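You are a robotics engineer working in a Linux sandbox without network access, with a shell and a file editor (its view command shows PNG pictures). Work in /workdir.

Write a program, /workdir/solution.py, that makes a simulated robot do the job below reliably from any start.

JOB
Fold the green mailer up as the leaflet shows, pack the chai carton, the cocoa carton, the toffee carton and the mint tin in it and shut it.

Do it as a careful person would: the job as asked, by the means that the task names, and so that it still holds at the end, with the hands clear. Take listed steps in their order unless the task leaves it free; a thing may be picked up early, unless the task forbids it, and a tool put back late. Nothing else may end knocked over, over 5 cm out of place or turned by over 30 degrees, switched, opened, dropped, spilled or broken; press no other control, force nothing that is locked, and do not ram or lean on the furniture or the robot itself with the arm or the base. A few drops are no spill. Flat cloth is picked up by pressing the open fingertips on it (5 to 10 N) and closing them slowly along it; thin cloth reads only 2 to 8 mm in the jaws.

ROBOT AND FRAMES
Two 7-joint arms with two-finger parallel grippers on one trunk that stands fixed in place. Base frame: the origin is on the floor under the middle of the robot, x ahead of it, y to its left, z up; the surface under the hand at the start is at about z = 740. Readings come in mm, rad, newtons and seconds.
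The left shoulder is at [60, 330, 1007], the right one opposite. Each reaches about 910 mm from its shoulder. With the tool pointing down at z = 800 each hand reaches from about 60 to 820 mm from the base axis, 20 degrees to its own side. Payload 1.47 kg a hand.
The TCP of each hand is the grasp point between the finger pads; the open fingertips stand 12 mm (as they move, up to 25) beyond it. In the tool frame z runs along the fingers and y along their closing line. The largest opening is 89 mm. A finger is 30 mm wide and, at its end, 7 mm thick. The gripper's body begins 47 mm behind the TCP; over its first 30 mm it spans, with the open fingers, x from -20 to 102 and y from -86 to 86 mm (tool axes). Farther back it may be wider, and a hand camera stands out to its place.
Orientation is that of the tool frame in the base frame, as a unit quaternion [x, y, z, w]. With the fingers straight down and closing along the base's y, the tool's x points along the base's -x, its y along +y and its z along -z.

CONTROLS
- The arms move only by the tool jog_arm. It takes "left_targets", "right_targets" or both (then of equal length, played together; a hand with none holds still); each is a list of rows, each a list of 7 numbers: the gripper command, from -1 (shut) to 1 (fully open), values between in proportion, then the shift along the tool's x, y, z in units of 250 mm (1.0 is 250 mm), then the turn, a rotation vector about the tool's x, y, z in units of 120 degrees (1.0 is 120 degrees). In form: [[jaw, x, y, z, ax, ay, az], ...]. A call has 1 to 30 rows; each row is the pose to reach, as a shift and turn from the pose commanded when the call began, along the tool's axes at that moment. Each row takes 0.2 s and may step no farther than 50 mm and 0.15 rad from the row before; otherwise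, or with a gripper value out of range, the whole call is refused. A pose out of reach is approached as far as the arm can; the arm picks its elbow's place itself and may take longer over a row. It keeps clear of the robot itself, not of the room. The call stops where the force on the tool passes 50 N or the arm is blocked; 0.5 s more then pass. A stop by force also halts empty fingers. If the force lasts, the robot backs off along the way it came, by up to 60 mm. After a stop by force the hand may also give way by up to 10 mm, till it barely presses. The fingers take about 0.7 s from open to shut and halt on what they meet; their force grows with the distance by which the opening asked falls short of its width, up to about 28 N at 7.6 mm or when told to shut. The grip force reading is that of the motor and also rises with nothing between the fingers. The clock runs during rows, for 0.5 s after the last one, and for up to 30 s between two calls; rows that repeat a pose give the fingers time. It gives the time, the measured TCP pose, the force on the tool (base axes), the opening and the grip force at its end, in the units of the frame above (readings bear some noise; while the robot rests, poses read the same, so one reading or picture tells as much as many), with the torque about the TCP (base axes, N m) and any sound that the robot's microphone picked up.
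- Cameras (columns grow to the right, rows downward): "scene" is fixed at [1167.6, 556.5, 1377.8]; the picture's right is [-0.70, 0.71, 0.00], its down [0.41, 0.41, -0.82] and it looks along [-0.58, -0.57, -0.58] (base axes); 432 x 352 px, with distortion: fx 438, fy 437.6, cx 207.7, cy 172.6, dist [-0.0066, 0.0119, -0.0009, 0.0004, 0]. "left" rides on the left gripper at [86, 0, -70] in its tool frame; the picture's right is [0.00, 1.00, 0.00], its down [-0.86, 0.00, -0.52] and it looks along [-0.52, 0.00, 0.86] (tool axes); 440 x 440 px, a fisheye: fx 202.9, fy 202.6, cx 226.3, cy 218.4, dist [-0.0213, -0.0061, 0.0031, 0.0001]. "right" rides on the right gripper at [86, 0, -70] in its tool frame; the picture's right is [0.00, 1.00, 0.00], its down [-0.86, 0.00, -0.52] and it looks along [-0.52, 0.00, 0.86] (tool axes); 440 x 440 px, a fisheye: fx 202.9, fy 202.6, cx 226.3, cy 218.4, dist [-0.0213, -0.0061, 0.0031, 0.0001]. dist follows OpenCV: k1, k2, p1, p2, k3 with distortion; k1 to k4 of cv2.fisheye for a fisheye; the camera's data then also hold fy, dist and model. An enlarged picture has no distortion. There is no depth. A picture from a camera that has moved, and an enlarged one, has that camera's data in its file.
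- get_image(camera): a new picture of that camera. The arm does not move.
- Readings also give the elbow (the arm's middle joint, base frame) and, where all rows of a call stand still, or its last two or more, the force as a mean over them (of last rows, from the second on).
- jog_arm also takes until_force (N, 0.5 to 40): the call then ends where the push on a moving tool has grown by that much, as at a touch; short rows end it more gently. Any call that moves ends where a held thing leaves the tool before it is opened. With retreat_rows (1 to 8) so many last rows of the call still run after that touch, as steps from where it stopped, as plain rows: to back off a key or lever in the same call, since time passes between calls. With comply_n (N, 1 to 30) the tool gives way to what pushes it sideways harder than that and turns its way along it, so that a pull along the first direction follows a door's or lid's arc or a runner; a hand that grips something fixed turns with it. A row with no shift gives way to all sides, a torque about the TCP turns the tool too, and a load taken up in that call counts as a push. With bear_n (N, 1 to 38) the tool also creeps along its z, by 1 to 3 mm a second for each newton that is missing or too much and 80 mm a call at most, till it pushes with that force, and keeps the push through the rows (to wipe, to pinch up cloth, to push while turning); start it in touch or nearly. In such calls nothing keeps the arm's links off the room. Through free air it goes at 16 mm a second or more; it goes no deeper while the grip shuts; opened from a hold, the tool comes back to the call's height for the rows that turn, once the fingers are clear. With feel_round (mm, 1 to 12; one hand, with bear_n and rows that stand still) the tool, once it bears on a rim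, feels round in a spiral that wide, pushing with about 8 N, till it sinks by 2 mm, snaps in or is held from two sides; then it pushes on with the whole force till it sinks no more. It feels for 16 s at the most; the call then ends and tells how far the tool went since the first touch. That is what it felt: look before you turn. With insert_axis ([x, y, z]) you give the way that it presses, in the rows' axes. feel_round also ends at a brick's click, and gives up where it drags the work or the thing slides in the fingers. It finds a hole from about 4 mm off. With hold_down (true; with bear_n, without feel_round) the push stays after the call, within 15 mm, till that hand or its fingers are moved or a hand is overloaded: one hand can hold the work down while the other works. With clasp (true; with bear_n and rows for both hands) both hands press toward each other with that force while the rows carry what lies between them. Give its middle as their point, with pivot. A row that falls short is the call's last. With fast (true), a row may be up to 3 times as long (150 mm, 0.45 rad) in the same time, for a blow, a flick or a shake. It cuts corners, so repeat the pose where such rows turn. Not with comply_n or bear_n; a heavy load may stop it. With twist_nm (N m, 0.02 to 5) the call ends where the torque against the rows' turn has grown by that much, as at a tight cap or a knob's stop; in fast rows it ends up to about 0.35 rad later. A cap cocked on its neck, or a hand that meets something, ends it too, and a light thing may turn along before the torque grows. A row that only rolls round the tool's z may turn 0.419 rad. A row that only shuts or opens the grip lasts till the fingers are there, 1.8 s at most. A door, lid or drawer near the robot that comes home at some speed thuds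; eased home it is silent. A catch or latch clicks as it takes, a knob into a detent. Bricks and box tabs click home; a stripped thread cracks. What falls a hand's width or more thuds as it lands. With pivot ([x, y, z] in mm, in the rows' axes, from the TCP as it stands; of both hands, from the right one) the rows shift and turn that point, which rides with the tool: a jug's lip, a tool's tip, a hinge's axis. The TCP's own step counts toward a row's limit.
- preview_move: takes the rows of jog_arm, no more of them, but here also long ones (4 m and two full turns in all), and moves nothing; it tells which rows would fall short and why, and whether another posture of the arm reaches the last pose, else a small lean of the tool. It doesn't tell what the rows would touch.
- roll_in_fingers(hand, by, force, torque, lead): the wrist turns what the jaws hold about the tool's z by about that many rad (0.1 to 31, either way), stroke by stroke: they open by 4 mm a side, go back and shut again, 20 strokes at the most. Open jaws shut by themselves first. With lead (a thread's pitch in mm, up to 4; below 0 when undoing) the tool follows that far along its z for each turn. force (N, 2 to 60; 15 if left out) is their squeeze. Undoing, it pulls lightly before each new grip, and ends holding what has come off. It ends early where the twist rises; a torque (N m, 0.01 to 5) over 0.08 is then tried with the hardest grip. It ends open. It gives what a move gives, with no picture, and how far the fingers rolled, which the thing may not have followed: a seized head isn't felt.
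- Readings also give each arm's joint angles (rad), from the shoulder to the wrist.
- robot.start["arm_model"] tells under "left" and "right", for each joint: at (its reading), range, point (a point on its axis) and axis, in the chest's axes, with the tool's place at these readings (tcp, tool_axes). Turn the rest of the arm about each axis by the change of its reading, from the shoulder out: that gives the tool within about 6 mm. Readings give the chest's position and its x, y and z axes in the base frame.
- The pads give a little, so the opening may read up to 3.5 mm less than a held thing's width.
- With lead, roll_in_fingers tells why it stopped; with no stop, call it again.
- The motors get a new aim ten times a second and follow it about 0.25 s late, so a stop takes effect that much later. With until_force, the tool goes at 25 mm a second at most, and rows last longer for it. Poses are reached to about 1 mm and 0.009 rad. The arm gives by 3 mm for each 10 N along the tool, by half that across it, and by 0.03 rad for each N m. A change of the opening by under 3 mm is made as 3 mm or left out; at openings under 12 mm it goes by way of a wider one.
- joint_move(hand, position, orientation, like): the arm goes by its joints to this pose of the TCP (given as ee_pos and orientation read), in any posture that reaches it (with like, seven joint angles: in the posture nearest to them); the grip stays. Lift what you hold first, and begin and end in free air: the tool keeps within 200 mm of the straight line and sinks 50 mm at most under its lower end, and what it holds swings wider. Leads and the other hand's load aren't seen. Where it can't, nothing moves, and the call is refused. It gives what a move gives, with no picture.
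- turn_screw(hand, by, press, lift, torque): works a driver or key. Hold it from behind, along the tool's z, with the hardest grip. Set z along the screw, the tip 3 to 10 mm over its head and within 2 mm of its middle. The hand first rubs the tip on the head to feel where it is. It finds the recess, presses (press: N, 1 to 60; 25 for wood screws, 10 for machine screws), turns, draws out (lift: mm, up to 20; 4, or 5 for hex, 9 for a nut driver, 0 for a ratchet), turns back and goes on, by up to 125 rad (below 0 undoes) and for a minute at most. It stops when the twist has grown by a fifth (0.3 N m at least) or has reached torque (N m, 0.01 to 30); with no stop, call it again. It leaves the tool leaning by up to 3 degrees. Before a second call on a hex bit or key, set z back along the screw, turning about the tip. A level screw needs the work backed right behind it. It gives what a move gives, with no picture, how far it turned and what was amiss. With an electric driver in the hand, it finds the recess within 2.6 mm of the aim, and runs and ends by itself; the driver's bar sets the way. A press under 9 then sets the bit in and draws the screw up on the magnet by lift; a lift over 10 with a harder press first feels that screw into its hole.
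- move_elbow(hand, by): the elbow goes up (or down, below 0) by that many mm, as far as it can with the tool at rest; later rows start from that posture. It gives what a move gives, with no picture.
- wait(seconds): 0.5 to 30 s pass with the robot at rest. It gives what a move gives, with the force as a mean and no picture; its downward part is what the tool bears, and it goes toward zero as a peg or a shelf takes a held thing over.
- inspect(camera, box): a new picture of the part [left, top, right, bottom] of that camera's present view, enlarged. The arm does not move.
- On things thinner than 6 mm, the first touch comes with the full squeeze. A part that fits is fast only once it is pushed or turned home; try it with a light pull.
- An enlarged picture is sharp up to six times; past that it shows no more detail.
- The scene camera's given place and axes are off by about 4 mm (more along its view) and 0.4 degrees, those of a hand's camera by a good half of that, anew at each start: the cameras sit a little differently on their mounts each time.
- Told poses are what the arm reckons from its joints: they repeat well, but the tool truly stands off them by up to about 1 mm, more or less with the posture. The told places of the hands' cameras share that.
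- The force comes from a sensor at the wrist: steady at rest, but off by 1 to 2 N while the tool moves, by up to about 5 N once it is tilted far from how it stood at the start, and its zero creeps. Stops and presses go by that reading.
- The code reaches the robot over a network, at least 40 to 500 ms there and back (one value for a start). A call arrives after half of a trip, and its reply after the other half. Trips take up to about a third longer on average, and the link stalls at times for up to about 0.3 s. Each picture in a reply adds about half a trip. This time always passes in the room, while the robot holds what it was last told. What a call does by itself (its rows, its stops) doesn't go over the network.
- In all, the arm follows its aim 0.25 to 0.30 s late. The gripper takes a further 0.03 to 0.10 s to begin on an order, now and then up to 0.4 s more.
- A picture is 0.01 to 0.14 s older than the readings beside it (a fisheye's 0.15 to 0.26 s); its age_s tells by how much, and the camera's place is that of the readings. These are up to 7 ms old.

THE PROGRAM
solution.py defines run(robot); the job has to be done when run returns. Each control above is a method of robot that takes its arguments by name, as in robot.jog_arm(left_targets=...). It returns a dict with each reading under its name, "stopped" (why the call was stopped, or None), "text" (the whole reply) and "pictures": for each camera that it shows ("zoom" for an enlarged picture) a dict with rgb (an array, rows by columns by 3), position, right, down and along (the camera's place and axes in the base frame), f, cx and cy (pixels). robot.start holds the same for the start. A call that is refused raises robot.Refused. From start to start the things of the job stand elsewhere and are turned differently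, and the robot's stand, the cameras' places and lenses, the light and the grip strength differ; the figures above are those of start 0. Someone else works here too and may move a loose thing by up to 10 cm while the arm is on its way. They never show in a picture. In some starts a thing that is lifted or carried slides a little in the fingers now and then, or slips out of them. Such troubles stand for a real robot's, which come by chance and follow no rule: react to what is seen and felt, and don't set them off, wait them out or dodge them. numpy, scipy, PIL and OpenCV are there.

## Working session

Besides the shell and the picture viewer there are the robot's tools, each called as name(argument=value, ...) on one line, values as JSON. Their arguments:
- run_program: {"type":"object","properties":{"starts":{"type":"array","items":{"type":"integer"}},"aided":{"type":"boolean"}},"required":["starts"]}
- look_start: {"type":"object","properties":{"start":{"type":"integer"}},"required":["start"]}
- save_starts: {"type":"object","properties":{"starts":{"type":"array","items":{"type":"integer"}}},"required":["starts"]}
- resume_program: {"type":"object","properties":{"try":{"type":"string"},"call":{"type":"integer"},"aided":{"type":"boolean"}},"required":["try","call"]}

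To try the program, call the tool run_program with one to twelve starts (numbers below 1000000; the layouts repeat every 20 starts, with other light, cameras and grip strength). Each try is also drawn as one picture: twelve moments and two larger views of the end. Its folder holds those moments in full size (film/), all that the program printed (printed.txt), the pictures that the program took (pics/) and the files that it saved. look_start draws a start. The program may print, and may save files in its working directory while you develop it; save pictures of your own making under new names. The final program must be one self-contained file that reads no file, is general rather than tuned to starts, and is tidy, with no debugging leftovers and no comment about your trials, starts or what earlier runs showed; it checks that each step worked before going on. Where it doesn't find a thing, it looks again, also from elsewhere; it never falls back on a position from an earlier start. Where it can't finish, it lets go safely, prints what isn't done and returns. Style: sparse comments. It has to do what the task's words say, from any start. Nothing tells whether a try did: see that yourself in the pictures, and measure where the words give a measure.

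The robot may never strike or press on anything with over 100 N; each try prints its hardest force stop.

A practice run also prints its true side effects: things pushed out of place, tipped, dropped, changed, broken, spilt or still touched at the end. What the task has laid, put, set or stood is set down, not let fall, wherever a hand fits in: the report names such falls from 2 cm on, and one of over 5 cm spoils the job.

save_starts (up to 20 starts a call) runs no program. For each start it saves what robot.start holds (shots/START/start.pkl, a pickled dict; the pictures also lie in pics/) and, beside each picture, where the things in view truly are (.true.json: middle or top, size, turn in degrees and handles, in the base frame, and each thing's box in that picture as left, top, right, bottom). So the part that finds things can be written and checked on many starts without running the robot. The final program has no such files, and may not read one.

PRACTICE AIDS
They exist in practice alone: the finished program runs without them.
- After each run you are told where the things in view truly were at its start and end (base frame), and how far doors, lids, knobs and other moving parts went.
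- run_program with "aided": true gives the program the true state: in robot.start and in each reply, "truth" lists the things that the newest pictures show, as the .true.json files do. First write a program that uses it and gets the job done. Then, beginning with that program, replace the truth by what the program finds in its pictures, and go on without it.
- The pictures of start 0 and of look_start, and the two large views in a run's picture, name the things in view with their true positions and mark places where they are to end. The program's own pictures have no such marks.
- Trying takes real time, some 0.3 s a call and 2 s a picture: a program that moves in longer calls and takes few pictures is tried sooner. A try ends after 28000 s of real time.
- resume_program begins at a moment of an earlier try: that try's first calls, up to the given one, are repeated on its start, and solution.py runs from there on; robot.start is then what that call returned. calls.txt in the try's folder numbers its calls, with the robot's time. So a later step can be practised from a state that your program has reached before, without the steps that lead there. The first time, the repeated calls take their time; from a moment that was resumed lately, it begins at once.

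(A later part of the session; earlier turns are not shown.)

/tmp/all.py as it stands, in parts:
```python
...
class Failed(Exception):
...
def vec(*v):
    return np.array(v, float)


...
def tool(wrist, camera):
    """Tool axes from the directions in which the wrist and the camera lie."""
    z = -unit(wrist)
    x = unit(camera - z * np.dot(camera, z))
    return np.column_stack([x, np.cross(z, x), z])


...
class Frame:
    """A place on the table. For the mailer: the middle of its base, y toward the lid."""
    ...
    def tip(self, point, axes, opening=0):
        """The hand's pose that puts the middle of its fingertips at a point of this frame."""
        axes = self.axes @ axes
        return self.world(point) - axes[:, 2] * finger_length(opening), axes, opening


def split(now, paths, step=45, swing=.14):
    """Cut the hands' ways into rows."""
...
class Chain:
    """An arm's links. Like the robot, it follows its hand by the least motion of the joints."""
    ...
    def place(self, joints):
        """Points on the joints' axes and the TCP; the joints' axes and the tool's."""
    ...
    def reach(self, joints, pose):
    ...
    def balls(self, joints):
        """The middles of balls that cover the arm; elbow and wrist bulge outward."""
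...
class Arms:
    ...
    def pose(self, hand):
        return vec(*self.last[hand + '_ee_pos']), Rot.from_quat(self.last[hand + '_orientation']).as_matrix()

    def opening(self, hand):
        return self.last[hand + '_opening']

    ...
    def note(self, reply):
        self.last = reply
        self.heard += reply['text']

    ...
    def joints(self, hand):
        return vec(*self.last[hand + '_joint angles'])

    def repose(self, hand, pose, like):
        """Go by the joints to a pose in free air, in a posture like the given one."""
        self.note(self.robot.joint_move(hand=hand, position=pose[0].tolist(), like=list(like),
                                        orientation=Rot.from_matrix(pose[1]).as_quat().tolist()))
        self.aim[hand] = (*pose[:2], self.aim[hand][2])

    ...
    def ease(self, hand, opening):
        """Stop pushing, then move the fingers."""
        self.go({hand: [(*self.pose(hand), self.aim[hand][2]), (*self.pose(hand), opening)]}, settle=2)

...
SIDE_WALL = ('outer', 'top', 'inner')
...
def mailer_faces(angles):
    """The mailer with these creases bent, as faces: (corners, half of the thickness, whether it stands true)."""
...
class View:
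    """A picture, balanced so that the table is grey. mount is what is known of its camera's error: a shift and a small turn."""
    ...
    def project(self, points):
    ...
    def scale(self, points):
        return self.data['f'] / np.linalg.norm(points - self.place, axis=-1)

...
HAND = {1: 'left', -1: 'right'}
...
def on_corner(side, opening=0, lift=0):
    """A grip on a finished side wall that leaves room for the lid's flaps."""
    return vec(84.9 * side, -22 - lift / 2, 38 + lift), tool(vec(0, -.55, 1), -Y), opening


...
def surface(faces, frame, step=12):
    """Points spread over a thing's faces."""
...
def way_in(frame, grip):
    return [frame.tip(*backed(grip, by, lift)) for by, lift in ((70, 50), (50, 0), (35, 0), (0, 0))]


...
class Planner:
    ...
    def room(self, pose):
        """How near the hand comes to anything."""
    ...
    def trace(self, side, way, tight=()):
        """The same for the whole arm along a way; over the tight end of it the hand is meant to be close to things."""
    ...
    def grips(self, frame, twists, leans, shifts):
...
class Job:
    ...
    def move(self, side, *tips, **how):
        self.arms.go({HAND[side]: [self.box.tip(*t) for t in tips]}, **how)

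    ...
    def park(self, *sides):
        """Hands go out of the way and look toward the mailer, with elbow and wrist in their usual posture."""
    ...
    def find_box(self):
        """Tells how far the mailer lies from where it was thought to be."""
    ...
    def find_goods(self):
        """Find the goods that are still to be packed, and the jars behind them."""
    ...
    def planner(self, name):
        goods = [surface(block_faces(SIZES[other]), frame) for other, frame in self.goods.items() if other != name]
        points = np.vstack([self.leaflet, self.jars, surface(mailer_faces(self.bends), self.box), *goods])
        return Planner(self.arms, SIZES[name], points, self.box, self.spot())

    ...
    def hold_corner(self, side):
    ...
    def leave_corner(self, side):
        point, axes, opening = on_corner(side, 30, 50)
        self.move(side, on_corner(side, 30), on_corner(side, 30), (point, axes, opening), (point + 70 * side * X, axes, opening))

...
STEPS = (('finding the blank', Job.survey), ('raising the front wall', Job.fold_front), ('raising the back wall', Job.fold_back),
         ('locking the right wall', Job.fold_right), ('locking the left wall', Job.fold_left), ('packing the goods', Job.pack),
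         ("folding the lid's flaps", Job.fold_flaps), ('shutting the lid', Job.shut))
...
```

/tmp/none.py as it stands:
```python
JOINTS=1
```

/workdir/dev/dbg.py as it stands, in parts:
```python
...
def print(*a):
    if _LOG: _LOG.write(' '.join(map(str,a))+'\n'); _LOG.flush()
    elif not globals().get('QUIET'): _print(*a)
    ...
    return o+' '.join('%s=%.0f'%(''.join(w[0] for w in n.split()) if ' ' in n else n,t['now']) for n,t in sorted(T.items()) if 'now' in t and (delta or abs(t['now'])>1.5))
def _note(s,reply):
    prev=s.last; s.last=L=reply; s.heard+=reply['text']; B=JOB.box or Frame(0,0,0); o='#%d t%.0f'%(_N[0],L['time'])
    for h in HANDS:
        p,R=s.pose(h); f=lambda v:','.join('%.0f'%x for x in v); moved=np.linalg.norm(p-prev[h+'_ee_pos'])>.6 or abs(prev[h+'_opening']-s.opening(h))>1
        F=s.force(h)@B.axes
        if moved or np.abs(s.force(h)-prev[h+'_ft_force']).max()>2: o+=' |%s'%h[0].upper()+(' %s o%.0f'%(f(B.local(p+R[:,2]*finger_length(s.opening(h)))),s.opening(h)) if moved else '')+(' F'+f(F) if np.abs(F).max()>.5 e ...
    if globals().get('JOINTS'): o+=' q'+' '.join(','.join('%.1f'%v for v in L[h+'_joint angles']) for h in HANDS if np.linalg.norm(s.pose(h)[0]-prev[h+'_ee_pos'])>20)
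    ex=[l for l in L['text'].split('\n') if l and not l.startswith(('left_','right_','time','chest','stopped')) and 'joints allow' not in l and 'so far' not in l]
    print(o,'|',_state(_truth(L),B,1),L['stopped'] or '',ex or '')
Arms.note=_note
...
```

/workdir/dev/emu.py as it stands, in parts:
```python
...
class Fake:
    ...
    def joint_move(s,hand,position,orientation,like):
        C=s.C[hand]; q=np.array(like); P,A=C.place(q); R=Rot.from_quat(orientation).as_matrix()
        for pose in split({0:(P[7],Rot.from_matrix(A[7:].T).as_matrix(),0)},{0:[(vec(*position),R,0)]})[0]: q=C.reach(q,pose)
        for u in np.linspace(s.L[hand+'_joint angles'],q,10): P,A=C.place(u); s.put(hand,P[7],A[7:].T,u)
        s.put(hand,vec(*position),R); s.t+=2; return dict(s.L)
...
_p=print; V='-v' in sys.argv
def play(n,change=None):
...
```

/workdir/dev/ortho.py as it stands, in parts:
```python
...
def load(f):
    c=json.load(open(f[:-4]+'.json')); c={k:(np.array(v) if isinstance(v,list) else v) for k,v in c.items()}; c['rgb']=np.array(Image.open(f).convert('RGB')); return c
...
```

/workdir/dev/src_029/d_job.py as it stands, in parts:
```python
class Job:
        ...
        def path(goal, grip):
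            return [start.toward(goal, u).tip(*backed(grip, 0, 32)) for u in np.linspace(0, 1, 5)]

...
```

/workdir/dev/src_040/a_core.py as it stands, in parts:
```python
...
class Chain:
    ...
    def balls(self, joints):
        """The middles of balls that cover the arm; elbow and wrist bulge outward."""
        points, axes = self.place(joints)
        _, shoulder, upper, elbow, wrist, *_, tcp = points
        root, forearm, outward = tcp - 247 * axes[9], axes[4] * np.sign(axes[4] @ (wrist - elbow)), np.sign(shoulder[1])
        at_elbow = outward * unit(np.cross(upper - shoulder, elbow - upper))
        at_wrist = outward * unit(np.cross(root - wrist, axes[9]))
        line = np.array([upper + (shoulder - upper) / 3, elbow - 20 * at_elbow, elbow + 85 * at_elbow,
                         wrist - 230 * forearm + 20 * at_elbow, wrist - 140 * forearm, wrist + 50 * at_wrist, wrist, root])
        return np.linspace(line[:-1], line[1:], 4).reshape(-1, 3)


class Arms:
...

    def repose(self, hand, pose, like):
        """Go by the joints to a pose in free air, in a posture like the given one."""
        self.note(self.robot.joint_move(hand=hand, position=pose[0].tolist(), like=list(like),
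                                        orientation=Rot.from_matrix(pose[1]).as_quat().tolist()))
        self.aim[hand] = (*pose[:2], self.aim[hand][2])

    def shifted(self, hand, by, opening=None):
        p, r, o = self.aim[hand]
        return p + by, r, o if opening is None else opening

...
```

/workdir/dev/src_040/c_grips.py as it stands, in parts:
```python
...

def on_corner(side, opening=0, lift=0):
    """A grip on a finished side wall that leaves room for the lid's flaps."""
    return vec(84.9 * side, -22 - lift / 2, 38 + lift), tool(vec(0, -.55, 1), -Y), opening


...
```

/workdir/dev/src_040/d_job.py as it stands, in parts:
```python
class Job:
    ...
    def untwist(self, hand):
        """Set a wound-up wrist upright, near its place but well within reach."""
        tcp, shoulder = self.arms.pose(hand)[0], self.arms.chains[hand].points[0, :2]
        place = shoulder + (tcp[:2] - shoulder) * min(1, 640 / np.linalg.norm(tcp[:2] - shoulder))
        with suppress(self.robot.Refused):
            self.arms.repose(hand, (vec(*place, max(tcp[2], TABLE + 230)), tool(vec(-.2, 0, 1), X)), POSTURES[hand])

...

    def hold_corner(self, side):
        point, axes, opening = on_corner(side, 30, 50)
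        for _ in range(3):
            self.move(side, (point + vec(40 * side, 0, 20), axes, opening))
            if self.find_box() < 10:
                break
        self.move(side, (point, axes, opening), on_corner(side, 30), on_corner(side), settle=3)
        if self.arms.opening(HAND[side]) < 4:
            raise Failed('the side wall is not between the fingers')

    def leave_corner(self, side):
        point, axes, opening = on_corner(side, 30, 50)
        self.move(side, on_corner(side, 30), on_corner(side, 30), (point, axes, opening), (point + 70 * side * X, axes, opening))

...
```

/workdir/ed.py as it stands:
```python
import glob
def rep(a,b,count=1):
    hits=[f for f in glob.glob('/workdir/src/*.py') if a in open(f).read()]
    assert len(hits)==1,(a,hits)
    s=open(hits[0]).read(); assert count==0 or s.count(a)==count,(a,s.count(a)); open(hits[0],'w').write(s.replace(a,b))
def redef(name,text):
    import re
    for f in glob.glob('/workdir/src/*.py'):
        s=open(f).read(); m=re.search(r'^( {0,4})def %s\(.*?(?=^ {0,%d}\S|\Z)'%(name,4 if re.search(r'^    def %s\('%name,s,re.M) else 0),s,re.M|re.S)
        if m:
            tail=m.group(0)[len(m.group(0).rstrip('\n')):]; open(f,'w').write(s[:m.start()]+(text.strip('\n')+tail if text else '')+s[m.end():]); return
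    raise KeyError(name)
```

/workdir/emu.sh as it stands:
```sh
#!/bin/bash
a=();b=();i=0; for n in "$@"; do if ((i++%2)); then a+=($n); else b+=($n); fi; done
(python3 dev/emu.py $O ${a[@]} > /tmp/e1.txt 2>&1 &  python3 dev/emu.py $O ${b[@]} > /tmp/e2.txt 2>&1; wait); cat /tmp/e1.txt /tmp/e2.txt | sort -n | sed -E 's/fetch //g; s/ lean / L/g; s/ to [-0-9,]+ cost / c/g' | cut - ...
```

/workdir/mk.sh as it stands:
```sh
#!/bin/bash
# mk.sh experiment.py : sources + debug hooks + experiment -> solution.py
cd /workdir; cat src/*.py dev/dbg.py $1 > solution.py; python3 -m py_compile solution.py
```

```bash
cd /workdir && grep -oE "^#[0-9]+ .*(leant|struck|brushed|rammed)[^']*" runs/03[2-9]_*/log.txt runs/04*/log.txt | sed -E 's/runs.//; s/.log.txt//; s/ t[0-9]+ .*( q[-0-9.,]+).*(the (left|right) )/\1 \2/' | cut -c1-150; python3 - <<'E'
import sys,pickle; sys.path.insert(0,'dev')
from vis import *
s=pickle.load(open('shots/316/start.pkl','rb')); C=Chain(s['arm_model']['left'],1007*Z)
q=vec(0.5,1.5,-0.8,0.8,0.4,0.1,0.6); P,A=C.place(q); print(P.round().astype(int).tolist())
B=C.balls(q); box=Frame(468,133,91); pts=surface(mailer_faces({('back',0):90,('front',0):90,**{(n,s):90 for n in SIDE_WALL+('back ear','front ear') for s in(1,-1)}}),box)
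d,i=cKDTree(pts).query(B); k=d.argmin(); print(d[k],B[k],pts[i[k]]); print(B[:7].round().astype(int).tolist())
E
ls runs/040_start316/pics | grep scene.png | wc -l; grep -n get_image runs/040_start316/calls.txt | awk '{print NR, $0}' | grep -E ' 26[7-9]:'; ls runs/040_start316/pics | grep scene.png | tr '\n' ' ' | sed 's/_scene.png//g'
```

```text
033_start96:#249 q0.5,1.5,-0.7,0.8,0.2,0.1,0.7 the left forearm leant on something, up to 23 N
033_start96:#250 t419 |L 78,-461,17 o55 q | M -1,-5,10 91 t8 mint 27,5,19 2 t8 toff 79,-463,13 -65 t1   ['the left forearm leant on something, up to 5
034_start136:#252 q0.4,1.5,-0.7,0.8,0.2,0.1,0.7 the left forearm leant on something, up to 23 N
034_start136:#253 t510 |L 94,-455,17 o55 F0,-1,-1 q | M 2,1,9 90 t7 mint 27,2,19 1 t7 toff 94,-455,12 -65 t0   ['the left forearm leant on something, 
040_start316:#270 q0.5,1.5,-0.8,0.8,0.4,0.1,0.6 the left forearm leant on something, up to 25 N
[[60, 330, 1007], [60, 330, 1007], [316, 190, 1028], [337, 222, 991], [669, 197, 879], [669, 197, 879], [790, 178, 883], [916, 199, 804]]
70.87376818559844 [470.22358838 186.44528712 996.47006707] [415.53523861 182.09184059 951.6       ]
[[231, 237, 1021], [331, 209, 977], [361, 276, 1052], [470, 186, 996], [544, 183, 942], [675, 241, 901], [669, 197, 879]]
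56
73 267:267 502.5 s get_image
74 268:268 502.9 s get_image
75 269:269 503.2 s get_image
000 006 012 018 033 046 062 074 090 102 110 131 138 152 157 171 194 207 244 250 257 268 276 284 294 301 312 319 327 337 344 355 361 369 379 386 397 404 412 422 430 442 451 458 469 478 487 496 506 510 515 526 530 535 545 549 
```

```bash
cd /workdir && python3 - <<'E'
import sys,pickle,json; sys.path.insert(0,'dev')
from vis import *
from PIL import Image
s=pickle.load(open('shots/316/start.pkl','rb')); C=Chain(s['arm_model']['left'],1007*Z)
q=vec(0.6,1.3,-0.7,1.2,0.4,-0.0,0.5)
L=json.load(open('runs/040_start316/pics/277_left.json')); ax=np.array([L['right'],L['down'],L['along']]); R=ax.T@np.array([[0,1,0],[-.856,0,-.517],[-.517,0,.856]]); p=vec(*L['position'])-R@vec(86,0,-70)
q=C.reach(q,(p,R)); print(q.round(2),p.round())
d=json.load(open('runs/040_start316/pics/276_scene.json')); d['rgb']=np.array(Image.open('runs/040_start316/pics/276_scene.png').convert('RGB')); d.setdefault('f',d.get('fx'))
v=View('scene',d,np.zeros(6)); im=cv2.resize(d['rgb'],None,fx=2,fy=2,interpolation=cv2.INTER_CUBIC)
B=C.balls(q)
for b,px in zip(B[:8],v.project(B[:8])): cv2.circle(im,tuple(np.int32(2*px)),int(2*48*v.scale(b)),(255,0,0),1)
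for px in v.project(C.place(q)[0]): cv2.circle(im,tuple(np.int32(2*px)),3,(0,0,255),-1)
Image.fromarray(im[:500,60:700]).save('/tmp/a.png')
E
```

```text
[ 0.68  1.04 -0.51  0.96  0.55  1.35  0.62] [659.  27. 816.]
```

View /tmp/a.png

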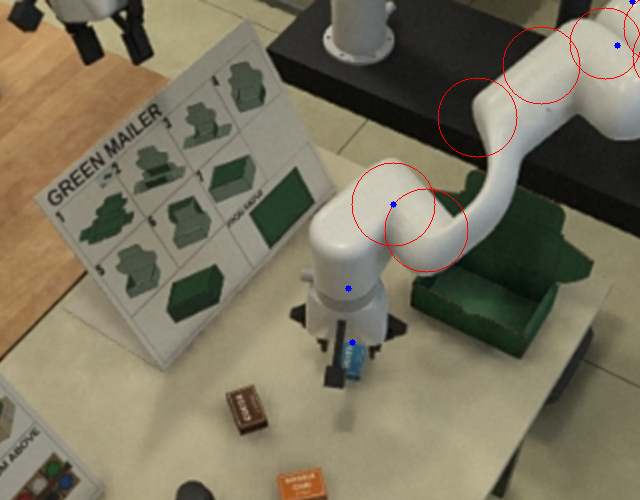

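```bash
cd /workdir && python3 - <<'E'
import sys,pickle,json,glob; sys.path.insert(0,'dev')
from vis import *
from PIL import Image
s=pickle.load(open('shots/316/start.pkl','rb')); C=Chain(s['arm_model']['left'],1007*Z)
for f in sorted(glob.glob('runs/040_start316/pics/*_left.json')):
    L=json.load(open(f)); ax=np.array([L['right'],L['down'],L['along']]); R=ax.T@np.array([[0,1,0],[-.856,0,-.517],[-.517,0,.856]]); p=vec(*L['position'])-R@vec(86,0,-70)
    if p[0]>860 and p[1]>150: break
n=int(f.split('/')[-1][:3])-1
q=C.reach(vec(0.6,1.3,-0.7,1.2,0.4,-0.0,0.5),(p,R)); print(n,q.round(2),p.round())
q2=q
for u in (15,30,50): q2=C.reach(q2,(p+u*R[:,2],R))
box=Frame(468,133,91); pts=surface(mailer_faces({('back',0):90,('front',0):90,**{(n,s):90 for n in SIDE_WALL+('back ear','front ear') for s in(1,-1)}}),box)
for qq in (q,q2):
    B=C.balls(qq); d,i=cKDTree(pts).query(B); k=d.argmin(); print(qq.round(2),d[k].round(),B[k].round(),pts[i[k]].round(),C.place(qq)[0][3].round())
d=json.load(open('runs/040_start316/pics/%03d_scene.json'%n)); d['rgb']=np.array(Image.open('runs/040_start316/pics/%03d_scene.png'%n).convert('RGB')); d.setdefault('f',d.get('fx'))
v=View('scene',d,np.zeros(6)); im=cv2.resize(d['rgb'],None,fx=2,fy=2,interpolation=cv2.INTER_CUBIC)
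B=C.balls(q)
for b,px in zip(B[:7],v.project(B[:7])): cv2.circle(im,tuple(np.int32(2*px)),int(2*48*v.scale(b)),(255,0,0),1)
Image.fromarray(im[40:520,260:]).save('/tmp/a.png')
E
```

```text
301 [ 0.63  1.3  -0.72  1.23  0.4  -0.03  0.5 ] [868. 219. 794.]
[ 0.63  1.3  -0.72  1.23  0.4  -0.03  0.5 ] 81.0 [ 474.  169. 1008.] [416. 171. 952.] [ 317.  184. 1046.]
[ 0.47  1.53 -0.79  0.8   0.38  0.13  0.6 ] 65.0 [ 437.  227. 1001.] [415. 192. 949.] [339. 229. 981.]
```

View /tmp/a.png

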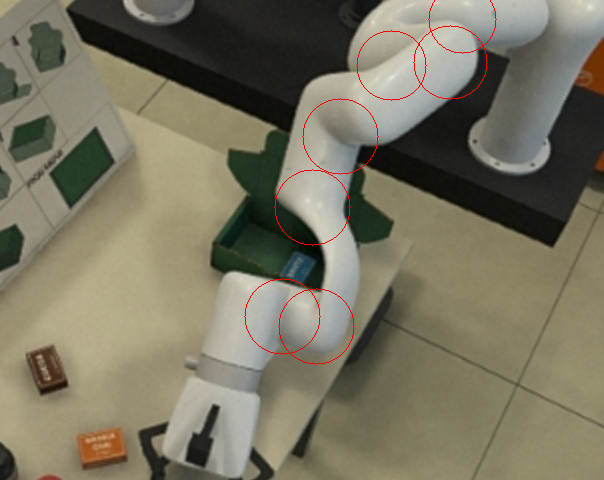

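```bash
cd /workdir && python3 - <<'E'
from ed import *
rep('''                         wrist - 230 * forearm + 20 * at_elbow, wrist - 140 * forearm, wrist + 50 * at_wrist, wrist, root])''',
'''                         wrist - 230 * forearm + 20 * at_elbow, wrist - 270 * forearm, wrist - 140 * forearm,
                         wrist + 50 * at_wrist, wrist, root])''')
redef('repose','''    def repose(self, hand, pose, like):
        """Go by the joints to a pose in free air, in a posture like the given one; by stages if there is no direct way."""
        place = dict(hand=hand, position=pose[0].tolist(), orientation=Rot.from_matrix(pose[1]).as_quat().tolist())
        for parts in ((1,), (1 / 3, 1 / 2, 1)):
            with suppress(self.robot.Refused):
                for part in parts:
                    self.note(self.robot.joint_move(like=(part * vec(*like) + (1 - part) * self.joints(hand)).tolist(), **place))
                    self.aim[hand] = (*pose[:2], self.aim[hand][2])
                return''')
rep('''        with suppress(self.robot.Refused):
            self.arms.repose(hand, (vec(*place''','''        self.arms.repose(hand, (vec(*place''')
E
./mk.sh /tmp/none.py; ./emu.sh $(seq 300 319) | grep -E 'c[3-9][0-9]|c1[0-9][0-9]|\[|FAIL' | cut -c1-200
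```

```text
305 f-1 L45 c47; f-1 L0 c2; f-1 L15 c14; f1 L25 c8 17s
307 f-1 L0 c-2; f-1 L35 c25; f-1 L45 c42; f1 L45 c16 29s
310 f-1 L15 c10; f-1 L0 c2; f-1 L25 c8; f1 L35 c19; f-1 L65 c21; [pack: rtable 13@pick] 22s
311 f-1 L0 c3; f1 L55 c79; f1 L35 c19 16s
316 f-1 L45 c68; f1 L45 c87; f1 L55 c16; f-1 L35 c14; [pack: rleaf 12@pick, rbox 17@set_down] 38s
```

```bash
cd /workdir && cat > dev/boxy.py <<'E'
import sys; sys.path.insert(0,'/workdir/dev'); sys.argv+=[]
from emu import *
import emu
class Stop(Exception): pass
def probe(n,names,places):
    old=Job.pack
    def pack(j):
        j.find_goods(); j.park(1,-1); b=j.box
        for name in names:
            o=[]
            for dx,dy,da in places:
                j.box=Frame(b.origin[0]+dx,b.origin[1]+dy,90+da); P=j.planner(name); st=j.goods[name]
                c,side,g=min([(c+P.trace(s,way_in(st,g)),s,g) for c,(s,g) in P.grips(st,(0,-12,12),(0,15,25,35,45,55,65),(0,10))[:25] if c<200],key=lambda o:o[0])
                h=HAND[side]; q=j.arms.joints(h)
                for pose in split(j.arms.aim,{h:way_in(st,g)})[h]: q=j.arms.chains[h].reach(q,pose)
                d,i=P.tree.query(j.arms.chains[h].balls(q)); o.append('(%d,%d,%d) c%.0f L%.0f hand%.0f arm%.0f@%.0f'%(dx,dy,da,c,np.degrees(np.arccos(-g[1][2,2])),P.room(st.tip(*g)),d.min()-60,P.tree.data[i[d.argmin()]][1]))
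            emu._p(n,name[:4],'; '.join(o))
        raise Stop
    pack.__name__='pack'; emu.STEPS=[(a,pack if s.__name__=='pack' else s) for a,s in STEPS]
    try: play(n)
    except Stop: pass
PL=[(0,0,0),(0,-40,0),(0,-80,0),(-50,0,0),(-100,0,0)]
probe(316,['toffee carton','mint tin'],PL); probe(311,['chai carton'],PL); probe(305,['mint tin'],PL[:2]); probe(307,['chai carton'],PL[:2])
E
python3 dev/boxy.py
```

```text
316 toff (0,0,0) c68 L45 hand-1 arm18@195; (0,-40,0) c68 L45 hand-1 arm39@163; (0,-80,0) c55 L55 hand0 arm21@123; (-50,0,0) c99 L45 hand-1 arm-1@203; (-100,0,0) c85 L45 hand-1 arm3@203
316 mint (0,0,0) c40 L45 hand-2 arm43@-266; (0,-40,0) c40 L45 hand-2 arm43@-266; (0,-80,0) c40 L45 hand-2 arm43@-266; (-50,0,0) c40 L45 hand-2 arm43@-266; (-100,0,0) c40 L45 hand-2 arm43@-266
311 chai (0,0,0) c53 L55 hand2 arm17@81; (0,-40,0) c53 L55 hand2 arm50@99; (0,-80,0) c52 L65 hand3 arm17@59; (-50,0,0) c53 L55 hand2 arm37@81; (-100,0,0) c53 L55 hand2 arm53@81
305 mint (0,0,0) c24 L45 hand9 arm33@-280; (0,-40,0) c24 L45 hand9 arm33@-280
307 chai (0,0,0) c28 L45 hand4 arm63@-376; (0,-40,0) c28 L45 hand4 arm43@-98
```

```bash
cd /workdir && python3 - <<'E'
from PIL import Image
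a=Image.open('runs/040_start316/pics/478_scene.png').crop((200,90,380,270)).resize((400,400),Image.BICUBIC); b=Image.open('runs/040_start316/pics/479_left.png').crop((120,120,340,340)).resize((400,400),Image.BICUBIC); c=Image.open('runs/040_start316/pics/470_left.png').crop((120,120,340,340)).resize((400,400),Image.BICUBIC)
m=Image.new('RGB',(1200,400)); m.paste(c,(0,0)); m.paste(b,(400,0)); m.paste(a,(800,0)); m.point(lambda v:255*(v/255)**.7).save('/tmp/a.png')
E
grep -E '^#(421|426) ' runs/040_start316/log.txt | cut -c1-250
```

```text
#421 t760 |L 126,-47,108 o30 F-1,-2,-1 T30,-19,-10 q0.2,0.5,-0.0,1.6,0.0,1.5,0.0 |   
#426 t777 |L 84,-30,49 o25 F-0,-4,22 T4,-34,-13 q0.2,0.5,-0.0,1.8,0.1,1.3,0.1 |   
```

View /tmp/a.png

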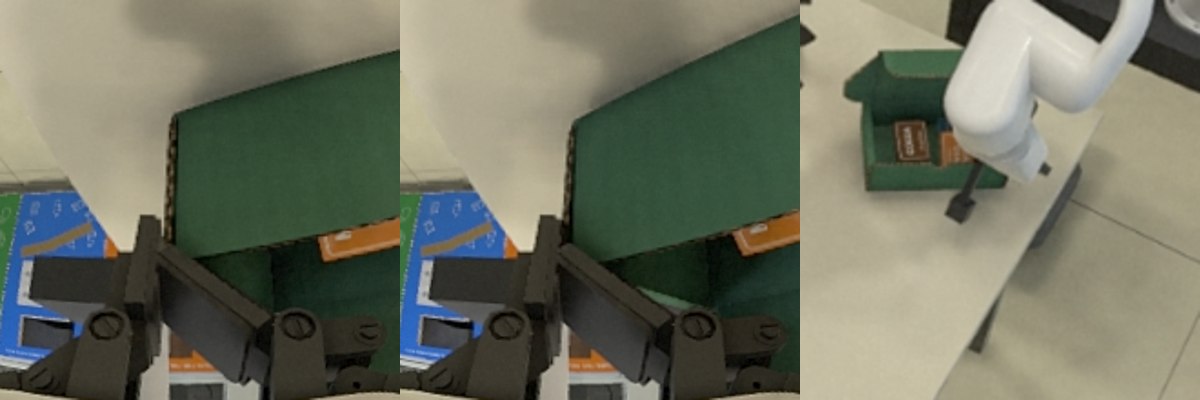

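```bash
cd /workdir && python3 - <<'E'
from ed import *
redef('hold_corner','''    def hold_corner(self, side):
        for _ in range(4):
            self.move(side, on_corner(side, 30, 70, 40))
            if self.find_box() < 10:
                self.move(side, on_corner(side, 30, 50), step=25)
                self.move(side, on_corner(side, 30), step=15)
                self.move(side, on_corner(side), settle=3)
                if 4 < self.arms.opening(HAND[side]) < 13:
                    return
                self.leave_corner(side)
        raise Failed('the side wall is not between the fingers')''')
redef('leave_corner','''    def leave_corner(self, side):
        self.arms.ease(HAND[side], 30)
        self.move(side, on_corner(side, 30, 50), on_corner(side, 30, 50), on_corner(side, 30, 50, 70))''')
redef('on_corner','''def on_corner(side, opening=0, lift=0, aside=0):
    """A grip on a finished side wall that leaves room for the lid's flaps."""
    return vec((84.9 + aside) * side, -22 - lift / 2, 38 + lift), tool(vec(0, -.55, 1), -Y), opening''')
s=open('dev/dbg.py').read()
s=s.replace("L['stopped'] or '',ex or '')","L['stopped'] or '',ex or '','@'+_caller())")
s=s.replace("def _note(s,reply):","""def _caller():
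    import sys; f=sys._getframe(2)
    while f.f_code.co_name in('go','move','wait','ease','press','rise','repose','look','find_box'): f=f.f_back
    return '%s+%d'%(f.f_code.co_name,f.f_lineno-f.f_code.co_firstlineno)
def _note(s,reply):""")
open('dev/dbg.py','w').write(s)
E
./mk.sh /tmp/none.py; O=-n ./emu.sh $(seq 300 319) | grep '\[' | cut -c1-200
```

```text
(no output)
```

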